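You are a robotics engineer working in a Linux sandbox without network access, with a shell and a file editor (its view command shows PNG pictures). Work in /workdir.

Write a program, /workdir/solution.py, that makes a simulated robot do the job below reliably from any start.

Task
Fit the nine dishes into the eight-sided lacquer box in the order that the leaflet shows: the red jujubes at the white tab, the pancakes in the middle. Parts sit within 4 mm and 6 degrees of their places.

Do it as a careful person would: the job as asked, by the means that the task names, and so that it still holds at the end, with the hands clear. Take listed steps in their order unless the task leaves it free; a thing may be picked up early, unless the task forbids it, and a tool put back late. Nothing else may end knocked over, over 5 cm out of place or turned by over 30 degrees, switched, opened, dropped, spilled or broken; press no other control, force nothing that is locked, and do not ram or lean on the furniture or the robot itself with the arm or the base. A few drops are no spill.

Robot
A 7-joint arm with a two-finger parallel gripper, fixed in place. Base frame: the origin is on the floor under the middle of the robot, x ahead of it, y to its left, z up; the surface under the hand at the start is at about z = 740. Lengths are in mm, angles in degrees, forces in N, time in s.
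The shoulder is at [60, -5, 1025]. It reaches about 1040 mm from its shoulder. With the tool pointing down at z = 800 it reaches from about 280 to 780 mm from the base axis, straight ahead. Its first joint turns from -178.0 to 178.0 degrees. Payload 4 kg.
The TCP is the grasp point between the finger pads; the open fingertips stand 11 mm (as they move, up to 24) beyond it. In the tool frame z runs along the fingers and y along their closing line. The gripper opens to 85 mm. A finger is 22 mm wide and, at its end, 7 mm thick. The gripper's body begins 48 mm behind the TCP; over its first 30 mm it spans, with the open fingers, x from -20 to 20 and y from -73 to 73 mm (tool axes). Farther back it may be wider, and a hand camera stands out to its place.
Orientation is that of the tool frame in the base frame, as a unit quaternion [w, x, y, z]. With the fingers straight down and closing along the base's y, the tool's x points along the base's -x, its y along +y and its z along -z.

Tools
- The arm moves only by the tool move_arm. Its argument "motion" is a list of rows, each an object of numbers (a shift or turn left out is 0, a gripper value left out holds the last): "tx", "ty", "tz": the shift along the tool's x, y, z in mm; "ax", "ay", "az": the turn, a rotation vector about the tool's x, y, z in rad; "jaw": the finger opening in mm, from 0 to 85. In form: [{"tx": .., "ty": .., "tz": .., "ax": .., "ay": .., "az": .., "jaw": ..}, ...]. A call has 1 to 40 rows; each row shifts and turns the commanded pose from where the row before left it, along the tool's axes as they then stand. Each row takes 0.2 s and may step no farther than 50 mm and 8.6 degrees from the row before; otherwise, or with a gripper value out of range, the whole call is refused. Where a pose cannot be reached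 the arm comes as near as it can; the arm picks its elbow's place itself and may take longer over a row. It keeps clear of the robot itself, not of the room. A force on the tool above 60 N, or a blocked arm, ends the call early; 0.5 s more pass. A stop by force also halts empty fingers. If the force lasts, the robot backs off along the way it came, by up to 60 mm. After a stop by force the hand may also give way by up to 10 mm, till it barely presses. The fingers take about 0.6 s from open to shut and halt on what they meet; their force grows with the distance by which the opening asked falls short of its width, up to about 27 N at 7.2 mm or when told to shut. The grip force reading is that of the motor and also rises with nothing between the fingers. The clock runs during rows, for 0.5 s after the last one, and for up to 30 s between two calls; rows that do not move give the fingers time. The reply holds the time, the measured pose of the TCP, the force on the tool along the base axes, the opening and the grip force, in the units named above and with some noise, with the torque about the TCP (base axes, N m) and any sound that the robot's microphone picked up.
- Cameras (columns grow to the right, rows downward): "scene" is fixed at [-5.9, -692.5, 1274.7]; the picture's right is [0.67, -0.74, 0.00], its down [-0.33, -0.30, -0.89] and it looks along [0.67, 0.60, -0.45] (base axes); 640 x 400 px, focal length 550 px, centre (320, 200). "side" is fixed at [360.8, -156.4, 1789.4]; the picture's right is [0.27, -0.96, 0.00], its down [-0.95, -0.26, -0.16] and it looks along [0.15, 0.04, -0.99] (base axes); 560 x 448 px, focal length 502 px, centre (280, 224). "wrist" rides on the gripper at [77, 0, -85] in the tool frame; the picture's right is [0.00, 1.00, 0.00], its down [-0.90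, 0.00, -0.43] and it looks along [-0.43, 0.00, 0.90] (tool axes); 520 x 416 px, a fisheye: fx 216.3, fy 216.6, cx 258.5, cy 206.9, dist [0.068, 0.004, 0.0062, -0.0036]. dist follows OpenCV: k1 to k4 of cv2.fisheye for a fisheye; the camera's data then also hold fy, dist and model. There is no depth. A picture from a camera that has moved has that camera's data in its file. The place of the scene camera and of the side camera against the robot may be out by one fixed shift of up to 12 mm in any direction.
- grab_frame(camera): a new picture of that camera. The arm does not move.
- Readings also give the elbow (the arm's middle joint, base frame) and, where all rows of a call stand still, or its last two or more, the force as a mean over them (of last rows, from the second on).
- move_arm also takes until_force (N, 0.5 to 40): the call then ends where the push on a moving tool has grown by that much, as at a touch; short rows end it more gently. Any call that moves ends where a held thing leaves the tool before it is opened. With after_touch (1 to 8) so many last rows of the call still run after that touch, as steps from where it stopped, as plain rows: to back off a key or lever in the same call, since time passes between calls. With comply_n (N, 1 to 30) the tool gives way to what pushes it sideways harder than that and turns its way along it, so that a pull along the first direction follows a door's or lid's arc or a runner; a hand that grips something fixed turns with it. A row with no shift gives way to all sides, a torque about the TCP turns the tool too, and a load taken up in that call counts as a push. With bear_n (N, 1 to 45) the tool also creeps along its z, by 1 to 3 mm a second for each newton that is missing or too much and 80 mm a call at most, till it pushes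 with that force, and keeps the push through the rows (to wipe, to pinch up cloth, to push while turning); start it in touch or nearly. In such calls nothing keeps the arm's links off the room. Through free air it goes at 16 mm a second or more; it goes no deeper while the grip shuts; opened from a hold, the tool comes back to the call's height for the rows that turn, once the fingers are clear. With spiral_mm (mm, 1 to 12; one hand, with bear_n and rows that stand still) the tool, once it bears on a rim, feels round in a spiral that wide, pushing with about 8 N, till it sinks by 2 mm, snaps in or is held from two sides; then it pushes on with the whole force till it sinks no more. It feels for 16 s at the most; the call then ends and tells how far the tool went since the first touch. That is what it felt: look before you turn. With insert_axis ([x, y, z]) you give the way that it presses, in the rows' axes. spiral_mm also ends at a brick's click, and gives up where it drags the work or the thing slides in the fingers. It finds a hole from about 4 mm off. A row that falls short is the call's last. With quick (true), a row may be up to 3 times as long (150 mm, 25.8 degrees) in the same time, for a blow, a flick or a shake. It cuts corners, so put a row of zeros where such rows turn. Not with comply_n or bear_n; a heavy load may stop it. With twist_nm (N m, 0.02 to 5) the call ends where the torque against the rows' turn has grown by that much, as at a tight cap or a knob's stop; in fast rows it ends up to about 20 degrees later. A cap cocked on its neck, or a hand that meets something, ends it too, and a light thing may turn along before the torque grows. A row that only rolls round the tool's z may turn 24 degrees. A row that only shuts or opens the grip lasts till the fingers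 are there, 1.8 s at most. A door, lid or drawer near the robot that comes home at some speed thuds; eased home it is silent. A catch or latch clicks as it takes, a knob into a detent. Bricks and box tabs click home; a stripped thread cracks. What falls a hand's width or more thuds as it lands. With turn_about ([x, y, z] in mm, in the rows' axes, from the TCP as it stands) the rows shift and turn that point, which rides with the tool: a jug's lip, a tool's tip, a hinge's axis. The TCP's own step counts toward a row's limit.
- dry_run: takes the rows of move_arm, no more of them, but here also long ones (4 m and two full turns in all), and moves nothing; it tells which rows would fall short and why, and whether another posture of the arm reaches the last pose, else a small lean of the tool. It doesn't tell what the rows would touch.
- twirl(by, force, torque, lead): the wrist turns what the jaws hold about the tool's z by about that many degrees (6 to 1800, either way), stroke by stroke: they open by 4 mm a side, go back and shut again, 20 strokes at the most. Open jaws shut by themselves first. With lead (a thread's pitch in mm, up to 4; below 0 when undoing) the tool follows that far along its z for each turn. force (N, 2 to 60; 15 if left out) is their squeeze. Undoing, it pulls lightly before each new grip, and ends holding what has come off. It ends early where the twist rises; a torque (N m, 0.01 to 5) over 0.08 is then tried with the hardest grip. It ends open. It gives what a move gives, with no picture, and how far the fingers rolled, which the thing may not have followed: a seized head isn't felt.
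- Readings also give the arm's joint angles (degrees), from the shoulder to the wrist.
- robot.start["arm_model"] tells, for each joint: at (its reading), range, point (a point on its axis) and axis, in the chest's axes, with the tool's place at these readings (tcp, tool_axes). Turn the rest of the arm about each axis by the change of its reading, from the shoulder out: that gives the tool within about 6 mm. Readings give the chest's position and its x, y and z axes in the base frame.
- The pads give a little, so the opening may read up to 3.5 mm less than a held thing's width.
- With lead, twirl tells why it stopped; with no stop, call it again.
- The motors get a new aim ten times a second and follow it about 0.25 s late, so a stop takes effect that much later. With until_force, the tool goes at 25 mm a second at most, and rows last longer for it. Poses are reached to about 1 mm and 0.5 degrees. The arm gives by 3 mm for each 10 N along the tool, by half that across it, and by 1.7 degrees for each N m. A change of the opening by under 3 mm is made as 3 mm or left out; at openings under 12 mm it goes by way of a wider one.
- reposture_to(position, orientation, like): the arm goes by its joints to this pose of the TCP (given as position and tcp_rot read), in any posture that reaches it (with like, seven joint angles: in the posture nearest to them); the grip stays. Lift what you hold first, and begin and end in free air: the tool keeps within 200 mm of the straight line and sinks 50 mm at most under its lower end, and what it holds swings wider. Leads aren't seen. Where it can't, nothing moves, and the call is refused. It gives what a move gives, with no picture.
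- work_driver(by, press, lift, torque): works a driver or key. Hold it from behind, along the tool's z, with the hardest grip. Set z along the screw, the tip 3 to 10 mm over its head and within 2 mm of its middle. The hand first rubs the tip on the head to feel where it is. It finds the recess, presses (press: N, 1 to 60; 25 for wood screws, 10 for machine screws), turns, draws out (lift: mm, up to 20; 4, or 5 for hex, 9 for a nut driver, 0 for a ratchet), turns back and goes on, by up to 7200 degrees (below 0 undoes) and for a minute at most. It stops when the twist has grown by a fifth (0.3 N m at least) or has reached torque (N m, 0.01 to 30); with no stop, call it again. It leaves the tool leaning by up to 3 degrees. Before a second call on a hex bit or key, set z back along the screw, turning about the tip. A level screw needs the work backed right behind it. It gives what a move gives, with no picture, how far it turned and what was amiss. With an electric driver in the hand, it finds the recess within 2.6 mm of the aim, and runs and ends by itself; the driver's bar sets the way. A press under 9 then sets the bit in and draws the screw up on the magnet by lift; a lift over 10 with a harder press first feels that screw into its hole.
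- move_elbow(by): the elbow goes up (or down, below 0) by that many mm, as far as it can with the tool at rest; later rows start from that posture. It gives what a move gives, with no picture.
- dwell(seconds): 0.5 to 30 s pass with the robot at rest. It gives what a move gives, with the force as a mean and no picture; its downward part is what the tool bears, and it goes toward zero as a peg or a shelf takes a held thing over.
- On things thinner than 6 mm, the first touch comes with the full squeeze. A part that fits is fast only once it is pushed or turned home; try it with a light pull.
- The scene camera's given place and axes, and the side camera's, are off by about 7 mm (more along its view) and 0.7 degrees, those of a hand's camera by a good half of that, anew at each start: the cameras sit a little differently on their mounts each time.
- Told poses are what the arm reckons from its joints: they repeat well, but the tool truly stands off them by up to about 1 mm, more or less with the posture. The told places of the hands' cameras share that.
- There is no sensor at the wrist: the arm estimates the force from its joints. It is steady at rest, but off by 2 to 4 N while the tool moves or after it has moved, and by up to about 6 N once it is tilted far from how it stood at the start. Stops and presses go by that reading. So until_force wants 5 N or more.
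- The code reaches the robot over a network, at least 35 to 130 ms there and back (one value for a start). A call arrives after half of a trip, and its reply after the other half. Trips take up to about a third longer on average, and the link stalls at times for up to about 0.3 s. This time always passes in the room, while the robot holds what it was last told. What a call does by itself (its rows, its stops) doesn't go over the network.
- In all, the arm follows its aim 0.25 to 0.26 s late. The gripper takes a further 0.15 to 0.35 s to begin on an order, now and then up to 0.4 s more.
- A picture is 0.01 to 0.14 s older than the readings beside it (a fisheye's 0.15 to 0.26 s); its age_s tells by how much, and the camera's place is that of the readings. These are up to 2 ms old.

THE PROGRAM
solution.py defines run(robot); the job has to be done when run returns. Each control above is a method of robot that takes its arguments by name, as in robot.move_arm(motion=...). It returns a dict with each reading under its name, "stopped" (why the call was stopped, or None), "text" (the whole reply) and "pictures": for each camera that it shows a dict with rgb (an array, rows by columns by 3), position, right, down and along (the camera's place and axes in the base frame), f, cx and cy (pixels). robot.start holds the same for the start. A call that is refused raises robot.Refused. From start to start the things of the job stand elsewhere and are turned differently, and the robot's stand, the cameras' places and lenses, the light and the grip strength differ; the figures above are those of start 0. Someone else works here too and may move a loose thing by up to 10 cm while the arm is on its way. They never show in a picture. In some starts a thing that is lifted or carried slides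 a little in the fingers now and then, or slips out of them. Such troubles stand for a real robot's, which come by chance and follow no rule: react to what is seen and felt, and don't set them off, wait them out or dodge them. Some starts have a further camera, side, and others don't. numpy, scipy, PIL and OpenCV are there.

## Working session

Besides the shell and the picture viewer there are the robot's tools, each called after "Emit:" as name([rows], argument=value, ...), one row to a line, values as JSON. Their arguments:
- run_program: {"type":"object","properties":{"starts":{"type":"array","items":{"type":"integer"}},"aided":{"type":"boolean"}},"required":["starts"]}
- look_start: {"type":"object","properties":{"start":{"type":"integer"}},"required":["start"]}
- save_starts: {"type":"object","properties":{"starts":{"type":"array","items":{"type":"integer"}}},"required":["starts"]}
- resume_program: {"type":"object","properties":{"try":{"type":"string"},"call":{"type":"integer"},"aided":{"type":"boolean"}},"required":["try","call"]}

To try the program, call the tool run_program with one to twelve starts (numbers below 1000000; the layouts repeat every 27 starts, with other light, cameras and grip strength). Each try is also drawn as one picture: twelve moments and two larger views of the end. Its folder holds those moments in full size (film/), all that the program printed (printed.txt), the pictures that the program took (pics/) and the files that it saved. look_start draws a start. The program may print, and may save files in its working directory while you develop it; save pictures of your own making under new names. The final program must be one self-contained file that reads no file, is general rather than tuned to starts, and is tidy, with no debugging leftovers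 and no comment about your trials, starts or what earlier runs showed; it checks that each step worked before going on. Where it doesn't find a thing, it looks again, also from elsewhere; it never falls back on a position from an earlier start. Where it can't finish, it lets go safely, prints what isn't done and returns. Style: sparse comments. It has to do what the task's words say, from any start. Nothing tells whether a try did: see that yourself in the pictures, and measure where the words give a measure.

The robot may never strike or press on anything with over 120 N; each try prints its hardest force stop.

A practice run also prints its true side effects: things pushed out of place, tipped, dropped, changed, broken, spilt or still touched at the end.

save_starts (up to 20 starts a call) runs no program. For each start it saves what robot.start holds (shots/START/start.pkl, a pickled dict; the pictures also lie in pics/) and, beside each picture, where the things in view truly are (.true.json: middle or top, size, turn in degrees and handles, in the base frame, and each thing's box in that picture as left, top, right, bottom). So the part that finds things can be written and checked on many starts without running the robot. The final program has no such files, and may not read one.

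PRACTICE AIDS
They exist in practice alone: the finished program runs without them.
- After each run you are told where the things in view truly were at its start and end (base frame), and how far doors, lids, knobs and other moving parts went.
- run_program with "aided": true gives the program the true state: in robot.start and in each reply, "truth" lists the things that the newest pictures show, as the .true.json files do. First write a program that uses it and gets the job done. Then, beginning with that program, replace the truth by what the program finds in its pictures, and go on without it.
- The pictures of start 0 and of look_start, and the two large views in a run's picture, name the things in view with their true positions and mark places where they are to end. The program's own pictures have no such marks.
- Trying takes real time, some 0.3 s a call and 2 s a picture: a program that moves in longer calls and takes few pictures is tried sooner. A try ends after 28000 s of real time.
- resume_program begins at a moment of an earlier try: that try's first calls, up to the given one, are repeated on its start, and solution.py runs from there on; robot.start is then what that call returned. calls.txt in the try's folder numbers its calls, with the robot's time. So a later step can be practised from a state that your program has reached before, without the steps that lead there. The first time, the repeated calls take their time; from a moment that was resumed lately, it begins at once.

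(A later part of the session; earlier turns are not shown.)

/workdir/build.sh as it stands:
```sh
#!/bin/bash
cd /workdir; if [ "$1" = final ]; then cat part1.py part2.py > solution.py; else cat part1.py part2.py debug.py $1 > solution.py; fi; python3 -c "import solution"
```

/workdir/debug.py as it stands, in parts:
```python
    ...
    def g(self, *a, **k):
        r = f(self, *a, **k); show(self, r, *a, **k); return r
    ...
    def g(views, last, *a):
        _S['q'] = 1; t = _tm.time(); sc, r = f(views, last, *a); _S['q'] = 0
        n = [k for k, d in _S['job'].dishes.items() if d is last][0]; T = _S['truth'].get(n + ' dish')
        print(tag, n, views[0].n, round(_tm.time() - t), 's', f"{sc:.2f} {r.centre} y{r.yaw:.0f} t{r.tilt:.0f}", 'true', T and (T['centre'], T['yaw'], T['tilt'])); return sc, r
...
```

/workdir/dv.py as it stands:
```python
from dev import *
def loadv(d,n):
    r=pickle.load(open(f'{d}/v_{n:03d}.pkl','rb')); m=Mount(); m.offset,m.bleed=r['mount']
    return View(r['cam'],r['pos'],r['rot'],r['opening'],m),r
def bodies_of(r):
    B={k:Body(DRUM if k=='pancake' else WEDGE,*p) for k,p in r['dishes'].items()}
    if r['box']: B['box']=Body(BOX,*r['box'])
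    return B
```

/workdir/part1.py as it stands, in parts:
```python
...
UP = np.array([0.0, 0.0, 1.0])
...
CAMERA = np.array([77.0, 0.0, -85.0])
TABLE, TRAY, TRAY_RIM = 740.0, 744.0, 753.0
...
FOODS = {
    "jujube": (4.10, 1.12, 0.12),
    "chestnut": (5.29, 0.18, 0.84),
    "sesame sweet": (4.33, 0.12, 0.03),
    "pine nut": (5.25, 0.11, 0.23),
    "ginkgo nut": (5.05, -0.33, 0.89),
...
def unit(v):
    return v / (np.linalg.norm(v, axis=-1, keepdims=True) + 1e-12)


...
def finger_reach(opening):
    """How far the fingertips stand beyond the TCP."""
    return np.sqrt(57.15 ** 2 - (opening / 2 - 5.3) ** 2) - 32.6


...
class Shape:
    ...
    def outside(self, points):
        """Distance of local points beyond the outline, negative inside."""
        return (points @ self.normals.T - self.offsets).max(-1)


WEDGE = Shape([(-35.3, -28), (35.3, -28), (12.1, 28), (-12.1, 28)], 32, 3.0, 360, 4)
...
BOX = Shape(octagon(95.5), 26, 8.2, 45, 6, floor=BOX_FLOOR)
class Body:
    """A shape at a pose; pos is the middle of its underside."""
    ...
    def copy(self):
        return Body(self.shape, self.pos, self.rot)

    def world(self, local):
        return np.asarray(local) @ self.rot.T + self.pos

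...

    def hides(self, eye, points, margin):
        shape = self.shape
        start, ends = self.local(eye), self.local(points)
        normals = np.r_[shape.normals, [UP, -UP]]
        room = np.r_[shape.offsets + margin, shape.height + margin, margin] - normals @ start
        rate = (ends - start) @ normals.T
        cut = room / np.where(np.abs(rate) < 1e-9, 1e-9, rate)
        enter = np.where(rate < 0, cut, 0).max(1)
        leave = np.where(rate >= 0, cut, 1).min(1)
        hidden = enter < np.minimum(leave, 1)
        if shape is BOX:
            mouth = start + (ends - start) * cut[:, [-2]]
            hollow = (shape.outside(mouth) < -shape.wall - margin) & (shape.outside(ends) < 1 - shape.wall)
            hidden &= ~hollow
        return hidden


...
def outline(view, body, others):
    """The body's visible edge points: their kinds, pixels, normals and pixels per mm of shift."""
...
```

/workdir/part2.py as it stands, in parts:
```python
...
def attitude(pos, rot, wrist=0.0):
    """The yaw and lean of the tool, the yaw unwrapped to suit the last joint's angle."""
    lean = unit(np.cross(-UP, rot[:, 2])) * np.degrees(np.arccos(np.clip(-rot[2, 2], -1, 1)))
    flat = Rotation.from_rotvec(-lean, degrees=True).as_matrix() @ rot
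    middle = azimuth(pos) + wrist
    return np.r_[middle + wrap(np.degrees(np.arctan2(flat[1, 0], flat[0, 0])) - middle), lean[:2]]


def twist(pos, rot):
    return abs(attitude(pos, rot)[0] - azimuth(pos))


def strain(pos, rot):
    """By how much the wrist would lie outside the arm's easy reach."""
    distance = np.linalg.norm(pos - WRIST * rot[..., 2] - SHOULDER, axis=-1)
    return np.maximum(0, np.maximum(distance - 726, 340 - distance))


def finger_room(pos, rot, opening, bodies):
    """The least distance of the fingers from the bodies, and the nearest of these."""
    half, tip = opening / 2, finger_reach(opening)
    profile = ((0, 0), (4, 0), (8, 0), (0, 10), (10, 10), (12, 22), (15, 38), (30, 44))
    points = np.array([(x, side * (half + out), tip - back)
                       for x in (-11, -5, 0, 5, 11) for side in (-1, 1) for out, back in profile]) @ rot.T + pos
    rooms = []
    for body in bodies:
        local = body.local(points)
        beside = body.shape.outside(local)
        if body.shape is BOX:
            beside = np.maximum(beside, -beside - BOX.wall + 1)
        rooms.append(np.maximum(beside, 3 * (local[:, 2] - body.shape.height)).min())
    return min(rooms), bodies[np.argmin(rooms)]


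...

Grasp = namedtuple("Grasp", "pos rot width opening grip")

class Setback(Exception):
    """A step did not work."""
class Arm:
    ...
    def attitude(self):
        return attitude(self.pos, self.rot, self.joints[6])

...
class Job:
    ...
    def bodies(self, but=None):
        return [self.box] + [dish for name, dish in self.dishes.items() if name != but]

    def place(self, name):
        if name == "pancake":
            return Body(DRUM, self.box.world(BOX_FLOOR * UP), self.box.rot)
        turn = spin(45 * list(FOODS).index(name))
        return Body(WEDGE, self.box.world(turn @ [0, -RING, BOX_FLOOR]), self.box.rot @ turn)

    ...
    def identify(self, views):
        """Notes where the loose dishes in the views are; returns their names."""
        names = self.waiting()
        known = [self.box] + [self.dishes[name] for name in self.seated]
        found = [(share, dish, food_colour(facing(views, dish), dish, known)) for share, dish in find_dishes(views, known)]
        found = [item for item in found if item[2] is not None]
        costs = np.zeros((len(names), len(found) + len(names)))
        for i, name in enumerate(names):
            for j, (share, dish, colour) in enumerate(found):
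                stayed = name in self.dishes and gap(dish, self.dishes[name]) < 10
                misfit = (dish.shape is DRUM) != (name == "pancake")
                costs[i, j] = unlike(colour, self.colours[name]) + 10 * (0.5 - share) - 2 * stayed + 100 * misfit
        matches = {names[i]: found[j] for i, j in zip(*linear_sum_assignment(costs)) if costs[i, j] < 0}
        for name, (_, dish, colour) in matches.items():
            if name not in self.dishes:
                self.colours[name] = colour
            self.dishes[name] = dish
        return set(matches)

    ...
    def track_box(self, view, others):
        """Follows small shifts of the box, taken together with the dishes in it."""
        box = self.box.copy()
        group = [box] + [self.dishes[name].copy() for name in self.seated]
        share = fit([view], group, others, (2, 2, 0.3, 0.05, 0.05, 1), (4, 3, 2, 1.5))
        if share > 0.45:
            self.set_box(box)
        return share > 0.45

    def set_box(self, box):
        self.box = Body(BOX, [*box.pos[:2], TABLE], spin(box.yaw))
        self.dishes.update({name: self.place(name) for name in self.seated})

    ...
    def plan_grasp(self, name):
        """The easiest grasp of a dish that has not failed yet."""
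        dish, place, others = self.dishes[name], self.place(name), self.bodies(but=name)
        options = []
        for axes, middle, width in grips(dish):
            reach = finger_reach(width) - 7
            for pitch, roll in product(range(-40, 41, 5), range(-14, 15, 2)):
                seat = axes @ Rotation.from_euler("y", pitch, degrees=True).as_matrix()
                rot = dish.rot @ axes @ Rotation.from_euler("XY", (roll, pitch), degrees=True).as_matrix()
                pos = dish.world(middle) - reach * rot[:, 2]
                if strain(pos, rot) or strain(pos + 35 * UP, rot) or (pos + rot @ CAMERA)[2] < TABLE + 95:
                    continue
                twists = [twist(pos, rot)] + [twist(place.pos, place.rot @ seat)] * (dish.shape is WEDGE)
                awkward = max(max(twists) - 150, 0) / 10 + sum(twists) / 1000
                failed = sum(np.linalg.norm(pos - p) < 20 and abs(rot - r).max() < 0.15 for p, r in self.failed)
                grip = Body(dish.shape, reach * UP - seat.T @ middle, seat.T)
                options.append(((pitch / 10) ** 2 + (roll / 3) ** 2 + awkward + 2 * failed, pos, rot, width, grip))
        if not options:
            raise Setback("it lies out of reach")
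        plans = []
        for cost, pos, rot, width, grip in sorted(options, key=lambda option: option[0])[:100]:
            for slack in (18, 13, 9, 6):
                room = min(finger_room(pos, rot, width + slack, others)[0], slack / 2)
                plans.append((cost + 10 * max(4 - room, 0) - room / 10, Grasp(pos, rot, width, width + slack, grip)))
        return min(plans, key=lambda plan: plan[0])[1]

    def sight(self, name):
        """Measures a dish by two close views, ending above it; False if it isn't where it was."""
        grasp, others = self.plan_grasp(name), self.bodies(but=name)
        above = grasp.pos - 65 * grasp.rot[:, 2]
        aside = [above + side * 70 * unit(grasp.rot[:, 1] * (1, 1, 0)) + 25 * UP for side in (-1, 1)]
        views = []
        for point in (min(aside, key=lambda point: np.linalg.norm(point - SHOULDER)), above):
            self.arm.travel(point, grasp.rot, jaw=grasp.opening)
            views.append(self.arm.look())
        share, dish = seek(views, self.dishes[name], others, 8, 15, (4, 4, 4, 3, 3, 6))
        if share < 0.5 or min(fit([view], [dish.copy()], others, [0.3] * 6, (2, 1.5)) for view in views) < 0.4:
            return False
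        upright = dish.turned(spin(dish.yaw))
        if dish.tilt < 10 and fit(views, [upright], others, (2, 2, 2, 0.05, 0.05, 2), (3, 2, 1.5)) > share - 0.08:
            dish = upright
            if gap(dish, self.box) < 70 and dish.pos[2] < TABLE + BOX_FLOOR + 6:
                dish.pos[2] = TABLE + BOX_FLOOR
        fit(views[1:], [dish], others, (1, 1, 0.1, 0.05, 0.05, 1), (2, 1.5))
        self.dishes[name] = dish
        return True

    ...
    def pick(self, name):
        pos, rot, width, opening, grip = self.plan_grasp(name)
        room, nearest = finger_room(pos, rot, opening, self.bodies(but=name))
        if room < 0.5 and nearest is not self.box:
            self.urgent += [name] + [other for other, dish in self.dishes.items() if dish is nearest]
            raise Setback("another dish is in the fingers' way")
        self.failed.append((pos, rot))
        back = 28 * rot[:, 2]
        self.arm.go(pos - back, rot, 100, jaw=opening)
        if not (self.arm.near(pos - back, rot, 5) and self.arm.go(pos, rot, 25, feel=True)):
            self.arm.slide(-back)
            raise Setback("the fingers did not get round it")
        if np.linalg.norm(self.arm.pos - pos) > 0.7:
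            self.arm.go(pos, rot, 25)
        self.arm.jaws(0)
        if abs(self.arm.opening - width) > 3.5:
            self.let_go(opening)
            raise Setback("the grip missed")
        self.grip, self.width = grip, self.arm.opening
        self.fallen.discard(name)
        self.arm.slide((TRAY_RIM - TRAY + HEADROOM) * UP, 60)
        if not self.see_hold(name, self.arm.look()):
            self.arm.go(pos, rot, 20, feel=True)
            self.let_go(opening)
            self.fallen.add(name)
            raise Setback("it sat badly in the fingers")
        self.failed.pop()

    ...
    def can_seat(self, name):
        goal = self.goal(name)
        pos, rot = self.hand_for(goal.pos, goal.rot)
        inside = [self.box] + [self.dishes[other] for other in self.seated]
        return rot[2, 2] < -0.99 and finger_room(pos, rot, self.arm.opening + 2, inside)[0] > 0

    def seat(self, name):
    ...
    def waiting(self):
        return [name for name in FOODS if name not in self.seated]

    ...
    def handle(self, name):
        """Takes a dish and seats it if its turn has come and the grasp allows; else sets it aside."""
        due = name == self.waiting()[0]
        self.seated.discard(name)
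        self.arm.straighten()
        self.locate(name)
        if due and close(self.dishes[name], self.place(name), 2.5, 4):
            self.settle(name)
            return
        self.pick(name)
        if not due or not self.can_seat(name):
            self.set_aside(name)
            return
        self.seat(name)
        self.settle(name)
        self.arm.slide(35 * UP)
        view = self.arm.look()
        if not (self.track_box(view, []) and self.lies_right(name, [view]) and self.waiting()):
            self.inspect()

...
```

View /workdir/v/m.png

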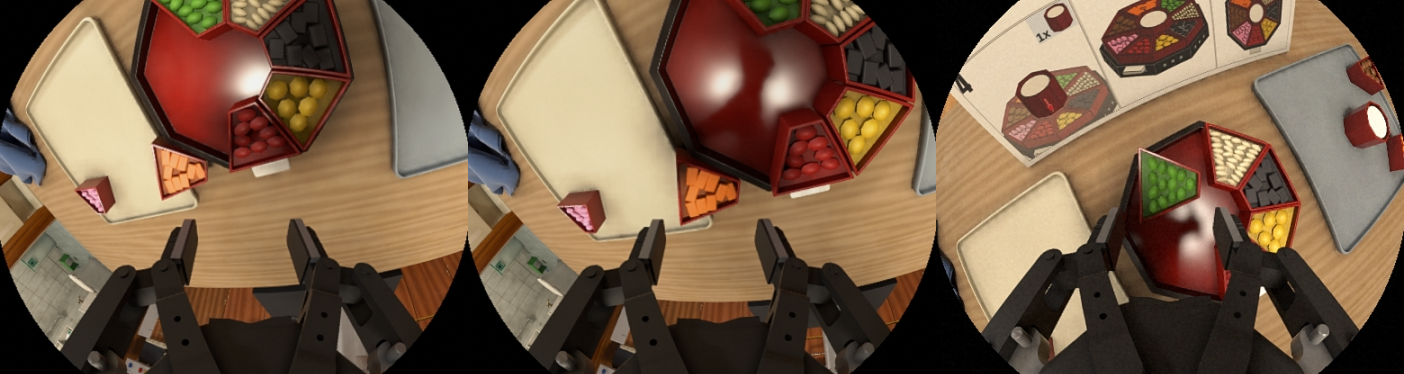

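```bash
cd /workdir; cp part2.py part2_v3.py; python3 - <<'E'
s=open('part2.py').read()
def rep(a,b):
    global s
    assert s.count(a)==1,(a,s.count(a))
    s=s.replace(a,b)
def cut(a,b,new):
    global s
    i=s.index(a); j=s.index(b,i)
    s=s[:i]+new+s[j:]
cut('def finger_room(','Grasp = namedtuple','''def fingers(pos, rot, opening):
    """Points on the outside of both fingers."""
    half, tip = opening / 2, finger_reach(opening)
    profile = ((0, 0), (4, 0), (8, 0), (0, 10), (10, 10), (12, 22), (15, 38), (30, 44))
    points = [(x, side * (half + out), tip - back) for x in (-11, -5, 0, 5, 11) for side in (-1, 1) for out, back in profile]
    return np.array(points) @ rot.T + pos


def grips(dish):
    """Ways to hold a dish, in its own frame: cost, closing line, the fingers' direction, pads' middle, width.

    A dish is held by a side and the side or corner opposite; one that has toppled by its base and rim.
    """
    shape = dish.shape
    if dish.tilt > 50:
        up = unit(dish.rot[2] * (1, 1, 0))
        yield 0, UP, -up, up * ((shape.outline @ up[:2]).max() - 18) + shape.height / 2 * UP, shape.height
        return
    for normal in shape.normals[[0, 1, 3] if shape is WEDGE else [0, 1, 2, 3]]:
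        depth = shape.outline @ normal[:2]
        opposite, width = shape.outline[depth < depth.min() + 0.1], np.ptp(depth)
        for cost, below in ((0, 8 if shape is WEDGE else 5), (10, 2)):
            middle = np.r_[opposite.mean(0), shape.height - below] + normal * width / 2
            yield cost + 8 * (len(opposite) == 1), normal, -UP, middle, width


''')
cut('''        options = []
        for axes, middle, width in grips(dish):''','    def sight(','''        options = []
        for (cost, across, along, middle, width), side in product(grips(dish), (-1, 1)):
            axes, reach = np.c_[side * np.cross(across, along), side * across, along], finger_reach(width) - 7
            for pitch, roll in product(range(-40, 41, 5), range(-14, 15, 2)):
                seat = axes @ Rotation.from_euler("y", pitch, degrees=True).as_matrix()
                rot = dish.rot @ axes @ Rotation.from_euler("XY", (roll, pitch), degrees=True).as_matrix()
                pos = dish.world(middle) - reach * rot[:, 2]
                if strain(pos, rot) or strain(pos + 35 * UP, rot) or (pos + rot @ CAMERA)[2] < TABLE + 95:
                    continue
                twists = [twist(pos, rot)] + [twist(place.pos, place.rot @ seat)] * (dish.shape is WEDGE)
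                awkward = (pitch / 10) ** 2 + (roll / 3) ** 2 + max(max(twists) - 150, 0) / 10 + sum(twists) / 1000
                failed = sum(np.linalg.norm(pos - p) < 20 and abs(rot - r).max() < 0.25 for p, r in self.failed)
                grip = Body(dish.shape, reach * UP - seat.T @ middle, seat.T)
                options.append((cost + awkward + 4 * failed, pos, rot, width, grip))
        least, best = np.inf, None
        for cost, pos, rot, width, grip in sorted(options, key=lambda option: option[0]):
            if cost > least:
                break
            for slack in (18, 13, 9, 6):
                points = fingers(pos, rot, width + slack)
                room = min(slack / 2, points[:, 2].min() - TRAY - 4, *(body.clearance(points) for body in others))
                total = cost + 10 * max(4 - room, 0) + (9 - room) / 10
                if total < least:
                    least, best = total, Grasp(pos, rot, width, width + slack, grip)
        if not best:
            raise Setback("it lies out of reach")
        return best

''')
cut('''        room, nearest = finger_room(pos, rot, opening''','''            raise Setback("another dish''','''        points = fingers(pos, rot, opening)
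        blocking = [other for other, dish in self.dishes.items() if other != name and dish.clearance(points) < 0.5]
        if blocking:
            self.urgent += [name, blocking[-1]]
''')
rep('''        inside = [self.box] + [self.dishes[other] for other in self.seated]
        return rot[2, 2] < -0.99 and finger_room(pos, rot, self.arm.opening + 2, inside)[0] > 0
''','''        points = fingers(pos, rot, self.arm.opening + 2)
        return rot[2, 2] < -0.99 and all(body.clearance(points) > 0 for body in self.boxed())
''')
rep('''    def place(self, name):
''','''    def boxed(self):
        return [self.box] + [self.dishes[name] for name in self.seated]

    def place(self, name):
''')
rep('''        names = self.waiting()
        known = [self.box] + [self.dishes[name] for name in self.seated]
''','''        names, known = self.waiting(), self.boxed()
''')
rep('''        box = self.box.copy()
        group = [box] + [self.dishes[name].copy() for name in self.seated]
''','''        group = [body.copy() for body in self.boxed()]
''')
rep('''        if share > 0.45:
            self.set_box(box)''','''        if share > 0.45:
            self.set_box(group[0])''')
rep("self.place(name), 2.5, 4)","self.place(name), 2.5, 3)")
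open('part2.py','w').write(s)
s=open('part1.py').read()
rep('''    def hides(self, eye''','''    def clearance(self, points):
        """How far the points stay beside the body, or a third of that above it."""
        local = self.local(points)
        beside = self.shape.outside(local)
        if self.shape is BOX:
            beside = np.maximum(beside, -beside - BOX.wall + 1)
        return np.maximum(beside, 3 * (local[:, 2] - self.shape.height)).min()

    def hides(self, eye''')
open('part1.py','w').write(s)
E
cat > t14.py <<'E'
import time,types
from dv import *
exec(open('part2.py').read())
np.set_printoptions(precision=1,suppress=True)
def job(d,k):
    v,r=loadv(d,k); B=bodies_of(r); j=Job.__new__(Job); j.box=B.pop('box'); j.dishes=B; j.failed=[]; j.seated=r['seated']; return j
def show(j,n):
    t=time.time(); g=j.plan_grasp(n); p=fingers(g.pos,g.rot,g.opening)
    print(n,g.pos,attitude(g.pos,g.rot),'w',round(g.width),round(g.opening),'room',round(min(b.clearance(p) for b in j.bodies(n)),1),'z',round(p[:,2].min()),f'{time.time()-t:.1f}s'); return g
j=job('runs/019_start9',84)
for i in range(4): g=show(j,'persimmon'); j.failed.append((g.pos,g.rot))
j=job('runs/019_start19',55); show(j,'ginkgo nut')
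j=job('runs/019_start4',12)
for n in FOODS: show(j,n)
E
python3 t14.py; grep "  plan" runs/015_start4/printed.txt | awk 'NR%2==0' | cut -c1-100
```

```text
persimmon [541.9 172.  785. ] [89.1 17.8  1.5] w 65 83 room 9.5 z 769 0.4s
persimmon [541.9 172.  785. ] [-90.9  17.8   1.5] w 65 83 room 9.5 z 769 0.4s
persimmon [541.9 174.8 785.5] [89.3  2.8  1.7] w 65 83 room 17.8 z 772 0.5s
persimmon [541.9 174.8 785.5] [-90.7   2.8   1.7] w 65 83 room 17.8 z 772 0.5s
ginkgo nut [659.4  51.3 789.4] [ 42.3   3.2 -18.1] w 65 83 room 12.5 z 767 0.4s
jujube [ 389.5 -603.8  780.5] [-25.2  -0.3   0.8] w 56 74 room 37.1 z 765 0.2s
chestnut [ 681.9 -332.5  780.8] [ 9.6 -0.9 -1.8] w 56 74 room 25.6 z 765 0.2s
sesame sweet [ 585.9 -236.6  780.6] [-55.    0.2  -0. ] w 56 74 room 28.6 z 766 0.3s
pine nut [ 257.8 -512.1  780.4] [35.2 -0.6 -0. ] w 56 74 room 35.1 z 765 0.3s
ginkgo nut [ 765.8 -278.6  780.8] [-37.3  -5.7  -8. ] w 56 74 room 19.1 z 764 0.2s
persimmon [ 161.1 -651.9  780.9] [-134.5   -0.4    0. ] w 56 74 room 53.2 z 766 0.3s
walnut [ 331.1 -706.7  780.5] [ 53.1 -12.7   8. ] w 56 74 room 15.9 z 762 0.2s
rice puff [ 668.3 -154.7  780.6] [-145.     0.     0.2] w 56 74 room 75.3 z 765 0.3s
pancake [ 274.9 -627.8  797. ] [-70.1  -0.   -0. ] w 59 77 room 29.9 z 783 0.3s
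  plan jujube [ 389.1 -603.6  780.8] [-24.9   0.    0. ] tw 37 open 74
  plan chestnut [ 682.4 -332.8  780.9] [ 9.8 -0.   0. ] tw 38 open 74
  plan sesame sweet [ 585.9 -236.9  781.2] [-54.8   0.    0. ] tw 31 open 74
  plan pine nut [ 258.1 -512.   781.6] [35.3 -0.   0. ] tw 104 open 74
  plan ginkgo nut [ 765.5 -278.4  781.4] [-37.5  -7.   -9.2] tw 16 open 74
  plan ginkgo nut [545.5 -78.6 777.1] [-37.5   0.    0. ] tw 28 open 74
  plan persimmon [ 161.1 -651.5  780.7] [-134.7    0.    -0. ] tw 53 open 74
  plan walnut [ 331.1 -706.4  780.7] [ 53.2 -12.    9. ] tw 122 open 74
  plan walnut [ 336.8 -408.2  777.4] [53.1 -0.   0. ] tw 109 open 74
  plan rice puff [ 668.  -154.7  780.9] [-145.    0.   -0.] tw 131 open 74
  plan pancake [ 275.1 -627.8  797.7] [-70.  -0.  -0.] tw 1 open 77
```

```bash
cd /workdir && ls && cat build.sh && wc -l part1.py part2.py && cat part1.py
```

```text
aided1.py
build.sh
debug.py
dev.py
dims.py
dims2.py
dims3.py
dv.py
geo.py
inject.py
jl.py
mkres.py
mont.py
mounts.pkl
o1.txt
o2.txt
part1.py
part1_v1.py
part1_v2.py
part2.py
part2_v1.py
part2_v2.py
part2_v3.py
pics
res.py
runs
shots
shove.py
sm.sh
solution.py
start0
stop1.py
t1.py
t10.py
t11.py
t12.py
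t13.py
t14.py
t2.py
t3.py
t4.py
t5.py
t6.py
t7.py
t8.py
t9.py
v
x1.py
x2.py
#!/bin/bash
cd /workdir; if [ "$1" = final ]; then cat part1.py part2.py > solution.py; else cat part1.py part2.py debug.py $1 > solution.py; fi; python3 -c "import solution"
  558 part1.py
  591 part2.py
 1149 total
"""Fits the nine dishes into the eight-sided lacquer box, guided by the wrist camera."""
from collections import namedtuple
from itertools import product

import cv2
import numpy as np
from scipy.fft import irfft2, rfft2
from scipy.optimize import linear_sum_assignment
from scipy.spatial.transform import Rotation

UP = np.array([0.0, 0.0, 1.0])
SHOULDER = np.array([60.0, 0.0, 1025.0])
WRIST = 309.5
CAMERA = np.array([77.0, 0.0, -85.0])
TABLE, TRAY, TRAY_RIM = 740.0, 744.0, 753.0
FOOT = 1.0
BOX_FLOOR = 12.0
RING = 59.5
HEADROOM = 28.0
HOVER = 46.0

# In the leaflet's order: anticlockwise from the white tab, the pancakes last.
# Colours are log(green), log(red / green) and log(green / blue).
FOODS = {
    "jujube": (4.10, 1.12, 0.12),
    "chestnut": (5.29, 0.18, 0.84),
    "sesame sweet": (4.33, 0.12, 0.03),
    "pine nut": (5.25, 0.11, 0.23),
    "ginkgo nut": (5.05, -0.33, 0.89),
    "persimmon": (4.95, 0.52, 0.73),
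    "walnut": (4.26, 0.46, 0.46),
    "rice puff": (5.05, 0.38, -0.14),
    "pancake": (5.44, 0.03, 0.05),
}
WOOD = np.array([5.03, 0.23, 0.32])
LACQUER = np.array([3.6, 1.05, 0.15])


def unit(v):
    return v / (np.linalg.norm(v, axis=-1, keepdims=True) + 1e-12)


def dot(a, b):
    return (a * b).sum(-1)


def wrap(angle, period=360.0):
    return (angle + period / 2) % period - period / 2


def spin(yaw):
    return Rotation.from_euler("z", yaw, degrees=True).as_matrix()


def level(point, height):
    return np.r_[point[:2], height], np.eye(3)


def octagon(apothem):
    angles = np.radians(np.arange(8) * 45 - 112.5)
    return np.c_[np.cos(angles), np.sin(angles)] * apothem / np.cos(np.pi / 8)


def finger_reach(opening):
    """How far the fingertips stand beyond the TCP."""
    return np.sqrt(57.15 ** 2 - (opening / 2 - 5.3) ** 2) - 32.6


# Kinds of edge, each with the mix of (red, green, lacquer) that rises across it.
# A FAINT edge is a dish's outline against the box's red floor; it may rise or fall.
TOP, BASE, CORNER, LIP, BRINK, FLOOR, FAINT = range(7)
CUES = np.array([(0, 0.8, -0.8)] * 3 + [(0, 0, -1.5)] + [(1, 0, 0)] * 2 + [(1.2, 0, 0)], np.float32)


class Shape:
    """An open-topped convex prism, with sample points along its edges."""

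    def __init__(self, outline, height, wall, period, step, floor=None):
        self.outline, self.height, self.wall, self.period = np.array(outline, float), height, wall, period
        count = len(self.outline)
        along = unit(np.roll(self.outline, -1, 0) - self.outline)
        self.normals = np.c_[along[:, 1], -along[:, 0], np.zeros(count)]
        self.offsets = dot(self.normals[:, :2], self.outline)
        self.radius = np.linalg.norm(self.outline, axis=1).max()
        before = np.roll(self.normals, 1, 0)
        outer = np.c_[self.outline, np.zeros(count)]
        inner = outer - wall * (before + self.normals) / (1 + dot(before, self.normals))[:, None]
        rows = []

        def edge(a, b, face, other, kind):
            for t in np.linspace(0.12, 0.88, max(2, int(np.linalg.norm(b - a) / step))):
                rows.append(np.r_[a + t * (b - a), unit(b - a), face, other, kind])

        for i, normal in enumerate(self.normals):
            side = [i, (i + 1) % count]
            edge(*outer[side] + height * UP, UP, normal, TOP)
            edge(*outer[side] + FOOT * UP, -UP, normal, BASE)
            edge(outer[i], outer[i] + height * UP, before[i], normal, CORNER)
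            edge(*inner[side] + height * UP, UP, -normal, BRINK if floor else LIP)
            if floor:
                edge(*inner[side] + floor * UP, UP, -normal, FLOOR)
        rows = np.array(rows)
        self.points, self.tangents, self.faces, self.others = np.split(rows[:, :12], 4, axis=1)
        self.kinds = rows[:, 12].astype(int)

    def outside(self, points):
        """Distance of local points beyond the outline, negative inside."""
        return (points @ self.normals.T - self.offsets).max(-1)


WEDGE = Shape([(-35.3, -28), (35.3, -28), (12.1, 28), (-12.1, 28)], 32, 3.0, 360, 4)
DRUM = Shape(octagon(29.5), 46, 2.8, 45, 4)
BOX = Shape(octagon(95.5), 26, 8.2, 45, 6, floor=BOX_FLOOR)


class Body:
    """A shape at a pose; pos is the middle of its underside."""

    def __init__(self, shape, pos, rot):
        self.shape, self.pos, self.rot = shape, np.array(pos, float), np.array(rot, float)

    def copy(self):
        return Body(self.shape, self.pos, self.rot)

    def world(self, local):
        return np.asarray(local) @ self.rot.T + self.pos

    def local(self, points):
        return (np.asarray(points) - self.pos) @ self.rot

    @property
    def top(self):
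        return self.world(self.shape.height * UP)

    @property
    def centre(self):
        return (self.pos + self.top) / 2

    @property
    def lowest(self):
        return self.world(self.shape.points)[:, 2].min()

    @property
    def highest(self):
        return self.world(self.shape.points)[:, 2].max()

    @property
    def yaw(self):
        return np.degrees(np.arctan2(self.rot[1, 0] - self.rot[0, 1], self.rot[0, 0] + self.rot[1, 1]))

    @property
    def tilt(self):
        return np.degrees(np.arccos(np.clip(self.rot[2, 2], -1, 1)))

    def turned(self, rot):
        """A copy with these axes and the same centre."""
        return Body(self.shape, self.centre - self.shape.height / 2 * rot[:, 2], rot)

    def shift(self, step, pivot):
        turn = Rotation.from_rotvec(step[3:]).as_matrix()
        self.pos, self.rot = pivot + turn @ (self.pos - pivot) + step[:3], turn @ self.rot

    def clearance(self, points):
        """How far the points stay beside the body, or a third of that above it."""
        local = self.local(points)
        beside = self.shape.outside(local)
        if self.shape is BOX:
            beside = np.maximum(beside, -beside - BOX.wall + 1)
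        return np.maximum(beside, 3 * (local[:, 2] - self.shape.height)).min()

    def hides(self, eye, points, margin):
        shape = self.shape
        start, ends = self.local(eye), self.local(points)
        normals = np.r_[shape.normals, [UP, -UP]]
        room = np.r_[shape.offsets + margin, shape.height + margin, margin] - normals @ start
        rate = (ends - start) @ normals.T
        cut = room / np.where(np.abs(rate) < 1e-9, 1e-9, rate)
        enter = np.where(rate < 0, cut, 0).max(1)
        leave = np.where(rate >= 0, cut, 1).min(1)
        hidden = enter < np.minimum(leave, 1)
        if shape is BOX:
            mouth = start + (ends - start) * cut[:, [-2]]
            hollow = (shape.outside(mouth) < -shape.wall - margin) & (shape.outside(ends) < 1 - shape.wall)
            hidden &= ~hollow
        return hidden


def gap(a, b):
    return np.linalg.norm((a.top - b.top)[:2])


def close(a, b, distance, angle):
    turn = abs(wrap(a.yaw - b.yaw, a.shape.period))
    return np.linalg.norm(a.centre - b.centre) < distance and max(turn, a.tilt) < angle


class Mount:
    """How the camera sits off its told place, and how far blur pulls outlines inward."""

    def __init__(self):
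        self.offset = np.zeros(6)
        self.bleed = 0.3


class View:
    def __init__(self, picture, tool_pos, tool_rot, opening, mount):
        self.picture, self.mount = picture, mount
        self.tool_pos, self.tool_rot, self.opening = tool_pos, tool_rot, opening
        self.rgb = picture["rgb"].astype(np.float32)
        self.log = np.log(cv2.GaussianBlur(self.rgb, (0, 0), 0.7) + 6)
        red, green, blue = cv2.split(self.rgb)
        self.cues = cv2.merge([red, green, red - green - abs(green - blue)])
        self.cues /= np.sqrt(cv2.GaussianBlur(self.rgb.mean(2), (0, 0), 12) + 20)[..., None]
        smooth = cv2.GaussianBlur(self.cues, (0, 0), 0.7)
        self.slopes = [cv2.Sobel(smooth, cv2.CV_32F, *d) / 8 for d in ((1, 0), (0, 1))]
        self.update()

    def update(self):
        told = np.array([self.picture[k] for k in ("right", "down", "along")], float).T
        self.eye = np.array(self.picture["position"], float) + told @ self.mount.offset[:3]
        self.rot = told @ Rotation.from_rotvec(self.mount.offset[3:]).as_matrix()
        self.mask = self.clear_pixels()

    def project(self, points):
        lens = self.picture
        ray = (np.asarray(points) - self.eye) @ self.rot
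        off = np.hypot(ray[..., 0], ray[..., 1]) + 1e-9
        angle = np.minimum(np.arctan2(off, ray[..., 2]), 1.5)
        scale = angle * np.polyval([*lens["dist"][::-1], 1], angle ** 2) / off
        return ray[..., :2] * scale[..., None] * (lens["f"], lens["fy"]) + (lens["cx"], lens["cy"])

    def clear_pixels(self):
        """The part of the picture that lies within the lens and is not covered by the hand."""
        rows, cols = self.rgb.shape[:2]
        mask = np.zeros((rows, cols), np.uint8)
        cv2.circle(mask, (cols // 2, rows // 2), cols // 2 - 12, 1, -1)
        mask[:4] = mask[-4:] = 0
        half, tip = self.opening / 2, finger_reach(self.opening)
        parts = [[(x, y, z) for x in (-30, 30) for y in (-40, 40) for z in (-68, -110)]]
        for side in (-1, 1):
            pad = [(11, half, tip), (11, half + 8, tip), (11, half, tip - 38), (11, half + 15, tip - 38)]
            link = [(15, half + 4, tip - 38), (15, half + 30, tip - 42), (20, 4, -80), (20, 80, -75)]
            parts += [[(s * x, side * y, z) for x, y, z in part for s in (-1, 1)] for part in (pad, link)]
        for part in parts:
            corners = np.array(part) @ self.tool_rot.T + self.tool_pos
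            pixels = self.project(np.r_[corners, ((corners[:, None] + corners) / 2).reshape(-1, 3)])
            cv2.fillConvexPoly(mask, cv2.convexHull(pixels.round().astype(np.int32)), 0)
        return cv2.erode(mask, np.ones((5, 5), np.uint8))

    def sample(self, image, pixels, order=cv2.INTER_LINEAR):
        grid = pixels.reshape(len(pixels), -1, 2).astype(np.float32)
        return cv2.remap(image, grid, None, order).reshape(pixels.shape[:-1] + image.shape[2:])

    def sees(self, points, others=()):
        seen = self.sample(self.mask, self.project(points), cv2.INTER_NEAREST) > 0
        for other in others:
            seen &= ~other.hides(self.eye, points, 2.0)
        return seen

    def grain(self, grid):
        """The edges' direction on a grid of points, as the cosine and sine of twice their angle."""
        pixels = self.project(grid)
        plan = self.sample(self.log, pixels)
        gx, gy = (cv2.Sobel(plan, cv2.CV_32F, *d) / 8 for d in ((1, 0), (0, 1)))
        xx, yy, xy = (cv2.GaussianBlur(m.sum(2), (0, 0), 0.8) for m in (gx * gx, gy * gy, gx * gy))
        return np.array([xx - yy, 2 * xy]) * self.sample(self.mask, pixels, cv2.INTER_NEAREST) / (xx + yy + 0.02)

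    def colours(self, points):
        red, green, blue = np.moveaxis(self.sample(self.log, self.project(points)), -1, 0)
        return np.stack([green, red - green, green - blue], -1)


def outline(view, body, others):
    """The body's visible edge points: their kinds, pixels, normals and pixels per mm of shift."""
    shape = body.shape
    rays = body.local(view.eye) - shape.points
    front, side = dot(unit(rays), shape.faces), dot(unit(rays), shape.others)
    kinds = shape.kinds
    keep = np.select([kinds == LIP, kinds == FLOOR], [front > 0.3, side > 0.12], front * side < 0)
    keep &= (kinds != CORNER) | (np.minimum(abs(front), abs(side)) > 0.04)
    across = np.cross(shape.tangents, rays)
    across *= np.sign(dot(across, shape.faces * (kinds < LIP)[:, None] + shape.others))[:, None]
    points, kinds = body.world(shape.points[keep]), shape.kinds[keep]
    if len(points):
        seen = view.sees(points, others)
        points, kinds, across = points[seen], kinds[seen], across[keep][seen] @ body.rot.T
    if not len(points):
        return None
    for box in (other for other in others if other.shape is BOX):
        behind = points + (points - view.eye) * (TABLE + BOX_FLOOR - points[:, 2:]) / (points[:, 2:] - view.eye[2])
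        kinds[(kinds < LIP) & (BOX.outside(box.local(behind)) < -BOX.wall)] = FAINT
    pixels = view.project(points)
    jacobian = (view.project(points[:, None] + 0.1 * np.eye(3)) - pixels[:, None]) / 0.1
    tangent = unit(np.einsum("nij,ni->nj", jacobian, shape.tangents[keep][seen] @ body.rot.T))
    normal = np.c_[-tangent[:, 1], tangent[:, 0]]
    normal *= np.sign(dot(normal, np.einsum("nij,ni->nj", jacobian, across)))[:, None]
    return points, kinds, pixels, normal, jacobian


def measure(view, body, others, reach):
    """Looks for the body's edges within reach (pixels) of where they should be."""
    found = outline(view, body, others)
    if found is None:
        return None
    points, kinds, pixels, normal, jacobian = found
    slope = np.einsum("nij,nj->ni", jacobian, normal)
    steps = np.arange(-np.ceil(reach) - 1.5, np.ceil(reach) + 1.6, 0.5)
    line = pixels[:, None] + steps[:, None] * normal[:, None]
    aside = np.c_[-normal[:, 1], normal[:, 0]][:, None]
    profile = sum(view.sample(view.cues, line + k * aside, cv2.INTER_CUBIC) for k in (-1, 0, 1)) / 3
    strength = dot(profile[:, 3:] - profile[:, :-3], CUES[kinds, None])
    strength[kinds == FAINT] = abs(strength[kinds == FAINT])
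    steps = (steps[3:] + steps[:-3]) / 2
    middle = strength[:, 1:-1]
    peaks = (middle >= strength[:, :-2]) & (middle > strength[:, 2:])
    best = (middle * peaks * np.exp(-(steps[1:-1] / reach) ** 2)).argmax(1)
    rows = np.arange(len(points))
    low, peak, high = (strength[rows, best + k] for k in range(3))
    miss = steps[best + 1] + 0.25 * (low - high) / np.minimum(low - 2 * peak + high, -1e-6)
    weight = np.clip((peak - 0.4) / 1.6, 0, 1) * peaks[rows, best]
    return points, kinds, slope, np.where(weight > 0, miss + view.mount.bleed * (kinds != LIP), 0), weight


def fit(views, group, others, spread, reaches=(5, 3, 2, 1.5, 1.5), axes=np.eye(3)):
    """Moves a rigid group of bodies onto its edges in the views.

    spread: how far it may be off along the axes (mm) and about them (degrees).
    Returns the share of its edge points that then match.
    """
    prior = 1 / (np.array(spread) * np.r_[1, 1, 1, [np.pi / 180] * 3]) ** 2
    moved, share = np.zeros(6), 0.0
    for reach in reaches:
        pivot = group[0].top
        found = [measure(view, body, [b for b in [*group, *others] if b is not body], reach)
                 for view in views for body in group]
        found = [f for f in found if f]
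        if not found:
            return 0.0
        points, kinds, slope, miss, weight = (np.concatenate(column) for column in zip(*found))
        worth = np.where(kinds == LIP, 0.5, 1.0)
        jacobian = np.c_[slope @ axes, np.cross(points - pivot, slope) @ axes]
        step = solve(jacobian, miss, weight * worth, prior, moved, reach)
        for body in group:
            body.shift(np.r_[axes @ step[:3], axes @ step[3:]], pivot)
        moved += step
        share = (abs(miss - jacobian @ step) < 1) * np.minimum(3 * weight, 1) @ worth / max(worth.sum(), 20)
    return share


def solve(jacobian, miss, weight, prior, moved, reach):
    """A robust least-squares step."""
    step = np.zeros(len(prior))
    for scale in (reach, reach / 2, reach / 3, reach / 3):
        trust = weight / (1 + ((miss - jacobian @ step) / scale) ** 2)
        weighted = jacobian.T * trust
        step = np.linalg.solve(weighted @ jacobian + np.diag(prior), weighted @ miss - prior * moved)
    return step


def spot_box(view, least=0.6):
    """The box as the view shows it, or None."""
    boxes = candidates([view], BOX, [level(view.eye, TABLE + BOX.height + z) for z in range(-15, 16, 5)], 600, 14)
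    shares = [fit([view], [box], [], (8, 8, 6, 0.5, 0.5, 5)) for box in boxes]
    return boxes[np.argmax(shares)] if max(shares, default=0) > least else None


def align(views, mount):
    """A first estimate of the camera's seat, and of the box, from where each view shows the box."""
    seen = [(view, box) for view, box in zip(views, map(spot_box, views)) if box]
    if len(seen) < 3:
        return None
    rows = np.concatenate([np.c_[np.eye(3)[:, :2], -view.rot] for view, _ in seen])
    result = np.linalg.lstsq(rows, np.concatenate([box.pos - TABLE * UP for _, box in seen]), rcond=None)[0]
    mount.offset[:3] += result[2:]
    for view in views:
        view.update()
    return Body(BOX, [*result[:2], TABLE], spin(seen[0][1].yaw))


def calibrate(views, bodies, mount, reaches=(4, 3, 2, 1.5, 1.5)):
    """Finds the camera's true seat from views of the box, on the table, and of any dishes."""
    count = 7 + 4 * len(bodies)
    spreads = [(10, 10, 0.01 if body.shape is BOX else 3, 0.2) for body in bodies]
    prior = 1 / np.r_[[4.0] * 3, [0.012] * 3, 0.3, np.ravel(spreads)] ** 2
    moved = np.zeros(count)
    for reach in reaches:
        blocks = []
        for view in views:
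            for k, body in enumerate(bodies):
                found = measure(view, body, [b for b in bodies if b is not body], reach)
                if found:
                    points, kinds, slope, miss, weight = found
                    jacobian = np.zeros((len(points), count))
                    jacobian[:, :6] = -np.c_[slope @ view.rot, np.cross(points - view.eye, slope) @ view.rot]
                    jacobian[:, 6] = -1.0 * (reach < 3) * (kinds != LIP)
                    jacobian[:, 7 + 4 * k:11 + 4 * k] = np.c_[slope, np.cross(points - body.pos, slope)[:, 2]]
                    blocks.append((jacobian, miss, weight * ((kinds < LIP) | (reach < 3))))
        jacobian, miss, weight = (np.concatenate(column) for column in zip(*blocks))
        step = solve(jacobian, miss, weight, prior, moved, reach)
        moved += step
        mount.offset += step[:6]
        mount.bleed += step[6]
        for body, change in zip(bodies, step[7:].reshape(-1, 4)):
            body.shift(np.r_[change[:3], 0, 0, change[3]], body.pos)
        for view in views:
            view.update()
    return np.mean((abs(miss - jacobian @ step) < 1) & (weight > 0))


def candidates(views, shape, planes, half, count):
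    """The poses whose rim, lying in one of the planes (middle, axes), best follows the pictures' edges."""
    cell = 4.0 if shape is BOX else 2.0
    axis = np.arange(-half, half, cell)
    flat = np.stack(np.meshgrid(axis, axis, 0.0), -1)[:, :, 0]
    rim, yaws = shape.kinds == TOP, np.arange(0, shape.period, 5.0)
    kernels = np.zeros((len(yaws), len(axis), len(axis)), np.complex64)
    for kernel, yaw in zip(kernels, yaws):
        points, normals = shape.points[rim] @ spin(yaw).T, shape.others[rim] @ spin(yaw).T
        cols, rows = np.round((normals - points)[:, :2] / cell).astype(int).T
        np.add.at(kernel, (rows, cols), (normals @ [1, 1j, 0]) ** 2 / rim.sum())
    spectra = rfft2(kernels.real), rfft2(kernels.imag)
    found = []
    for middle, axes in planes:
        grid = flat @ axes.T + middle
        maps = sum(view.grain(grid) for view in views) / len(views)
        scores = irfft2(sum(rfft2(image) * spectrum for image, spectrum in zip(maps, spectra)), maps.shape[1:])
        best = scores.max(0)
        for row, col in np.argwhere((best == cv2.dilate(best, np.ones((7, 7)))) & (best > 0.2)):
            found.append((best[row, col], grid[row, col], axes, yaws[scores[:, row, col].argmax()]))
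    found.sort(key=lambda item: -item[0])
    return [Body(shape, top - shape.height * axes[:, 2], axes @ spin(yaw)) for _, top, axes, yaw in found[:count]]


def agreement(views, body, others, shifts):
    """For each shift of the body, how well the pictures' gradients follow its edges."""
    total, count = np.zeros(len(shifts)), 0.0
    for view in views:
        found = outline(view, body, others)
        if found:
            _, kinds, pixels, normal, jacobian = found
            shifted = pixels + np.einsum("si,nij->snj", shifts, jacobian)
            gx, gy = (dot(view.sample(slope, shifted), CUES[kinds]) for slope in view.slopes)
            across, along = gx * normal[:, 0] + gy * normal[:, 1], gy * normal[:, 0] - gx * normal[:, 1]
            across = np.where(kinds == FAINT, abs(across), np.maximum(across, 0))
            total += ((across - abs(along)) / (np.hypot(gx, gy) + 0.7)).sum(1)
            count += len(kinds)
    return total / max(count, 20)


def seek(views, body, others, half, turn, spread):
    """The best pose within half (mm) and turn (degrees) of the body's, with its share of matching edges."""
    axis = np.arange(-half, half + 1, 2.0)
    shifts = np.stack(np.meshgrid(axis, axis, 0.0), -1).reshape(-1, 3)
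    trials, scores = [], []
    for yaw in np.linspace(-turn, turn, 2 * int(np.ceil(turn / 7.5)) + 1):
        trial = body.turned(spin(yaw) @ body.rot)
        score = agreement(views, trial, others, shifts)
        trial.pos += shifts[score.argmax()]
        trials.append(trial)
        scores.append(score.max())
    best = np.argsort(scores)[::-1][:3]
    return max(((fit(views, [trials[k]], others, spread, (3, 2, 1.5, 1.5)), trials[k]) for k in best),
               key=lambda result: result[0])


def food_colour(views, dish, others):
    """The median colour of the dish's contents, or None if too little of them shows."""
    shape = dish.shape
    local = np.mgrid[-30:31:3, -30:31:3, shape.height - 3:shape.height - 2].reshape(3, -1).T
    points = dish.world(local[shape.outside(local) < -8])
    colours = [colour for view in views if unit(view.eye - dish.top) @ dish.rot[:, 2] > 0.2
               for colour in view.colours(points)[view.sees(points, others)]]
    return np.median(colours, 0) if len(colours) > 0.4 * len(points) else None


def facing(views, body):
    """The views that show the body from not too flat an angle."""
    return [view for view in views if unit(view.eye - body.top)[2] > 0.6 and view.sees(body.top[None])[0]]


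def find_dishes(views, known):
    """The dishes in the views besides the known bodies, each with its share of matching edges."""
    found = []
    for view in views:
        for shape, count in ((WEDGE, 14), (DRUM, 3)):
            tried = []
            for guess in candidates([view], shape, [level(view.eye, TRAY + shape.height)], 256, count):
                sure = [dish for share, dish in found if share > 0.8] + [b for b in known if b.shape is not BOX]
                if any(gap(guess, b) < 25 for b in sure) or any(gap(guess, b) < 9 for b in tried):
                    continue
                tried.append(guess)
                share, dish = seek(facing(views, guess), guess, known, 10, shape.period / 2, (4, 4, 4, 1, 1, 6))
                if share > 0.55:
                    found.append((share, dish))
    kept = []
    for share, dish in sorted(found, key=lambda item: -item[0]):
        if all(gap(dish, other) > 35 for _, other in kept):
            kept.append((share, dish))
    return kept


def unlike(colour, wanted):
    return np.inf if colour is None else np.linalg.norm((colour - wanted) / (0.45, 0.15, 0.15))


def find_fallen(views, last, colour, others):
    """The dish of this colour near its last place, at any height and leaning any way, or None."""
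    shape, planes = last.shape, []
    for lean in np.mgrid[-42:43:14, -42:43:14, 0:1].reshape(3, -1).T:
        axes = Rotation.from_rotvec(lean, degrees=True).as_matrix()
        if axes[2, 2] > 0.7:
            spare = 45 * np.linalg.norm(axes[:2, 2]) / axes[2, 2]
            planes += [(np.r_[last.top[:2], TABLE + shape.height + z], axes) for z in np.arange(-spare, 50 + spare, 6)]
    results = []
    for guess in candidates(views, shape, planes, 112, 600):
        if guess.lowest < TABLE - 8 or unlike(food_colour(views, guess, []), colour) > 3.5:
            continue
        share = fit(views, [guess], others, (4, 4, 5, 8, 8, 6), (4, 3, 2, 1.5, 1.5))
        results.append((share - unlike(food_colour(views, guess, others), colour) / 20, guess))
        if len(results) == 40:
            break
    return max(results, key=lambda result: result[0], default=(0, last))


def find_toppled(views, last, colour, others):
    """The dish near its last place, lying on a side or leaning steeply, or None."""
    shape = last.shape
    grid = np.mgrid[-100:101:4, -100:101:4, 0:1].reshape(3, -1).T + [*last.pos[:2], TABLE + 28]
    red = np.mean([(view.colours(grid)[:, 1] > 0.7) & view.sees(grid) for view in views], 0)
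    red *= np.all([body.shape.outside(body.local(grid)) > 6 for body in others], 0)
    red = cv2.GaussianBlur(red.reshape(51, 51), (0, 0), 4)
    if red.max() < 0.2:
        return 0, last
    spot, results = grid[red.argmax()], []
    for normal in shape.normals[:3 if shape is WEDGE else 1]:
        for tilt in (55, 72, 90, 108):
            guess = Body(shape, spot - shape.height / 2 * UP, np.eye(3))
            guess = guess.turned(Rotation.from_rotvec(tilt * np.cross(UP, normal), degrees=True).as_matrix())
            guess.pos[2] += TABLE + 2 - guess.lowest
            results.append(seek(views, guess, others, 20, 180, (4, 4, 4, 6, 6, 6)))
    share, dish = max(results, key=lambda result: result[0])
    ways = dish, dish.turned(dish.rot * (-1, 1, -1))
    faces = [food_colour(views, way, others) for way in ways]
    bare = [0 if face is None else unlike(face, colour) - unlike(face, LACQUER) for face in faces]
    return share - 0.15, ways[np.argmin(bare)]


def face_tab(views, box):
    """Turns the box's frame so that its -y side carries the white tab; False if none stands out."""
    local = np.array([(x, -104, 16) for x in (-11, 0, 11, -30, 30)], float)
    scores = []
    for k in range(8):
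        points = box.world(local @ spin(45 * k).T)
        blues = [view.sample(view.log, view.project(points))[:, 2] for view in views
                 if view.sees(points).all() and not box.hides(view.eye, points, 0).any()]
        scores.append(np.median([b[:3].min() - b[3:].max() for b in blues]) if blues else 0)
    box.rot = spin(45 * np.argmax(scores)) @ box.rot
    return max(scores) > 0.15
```

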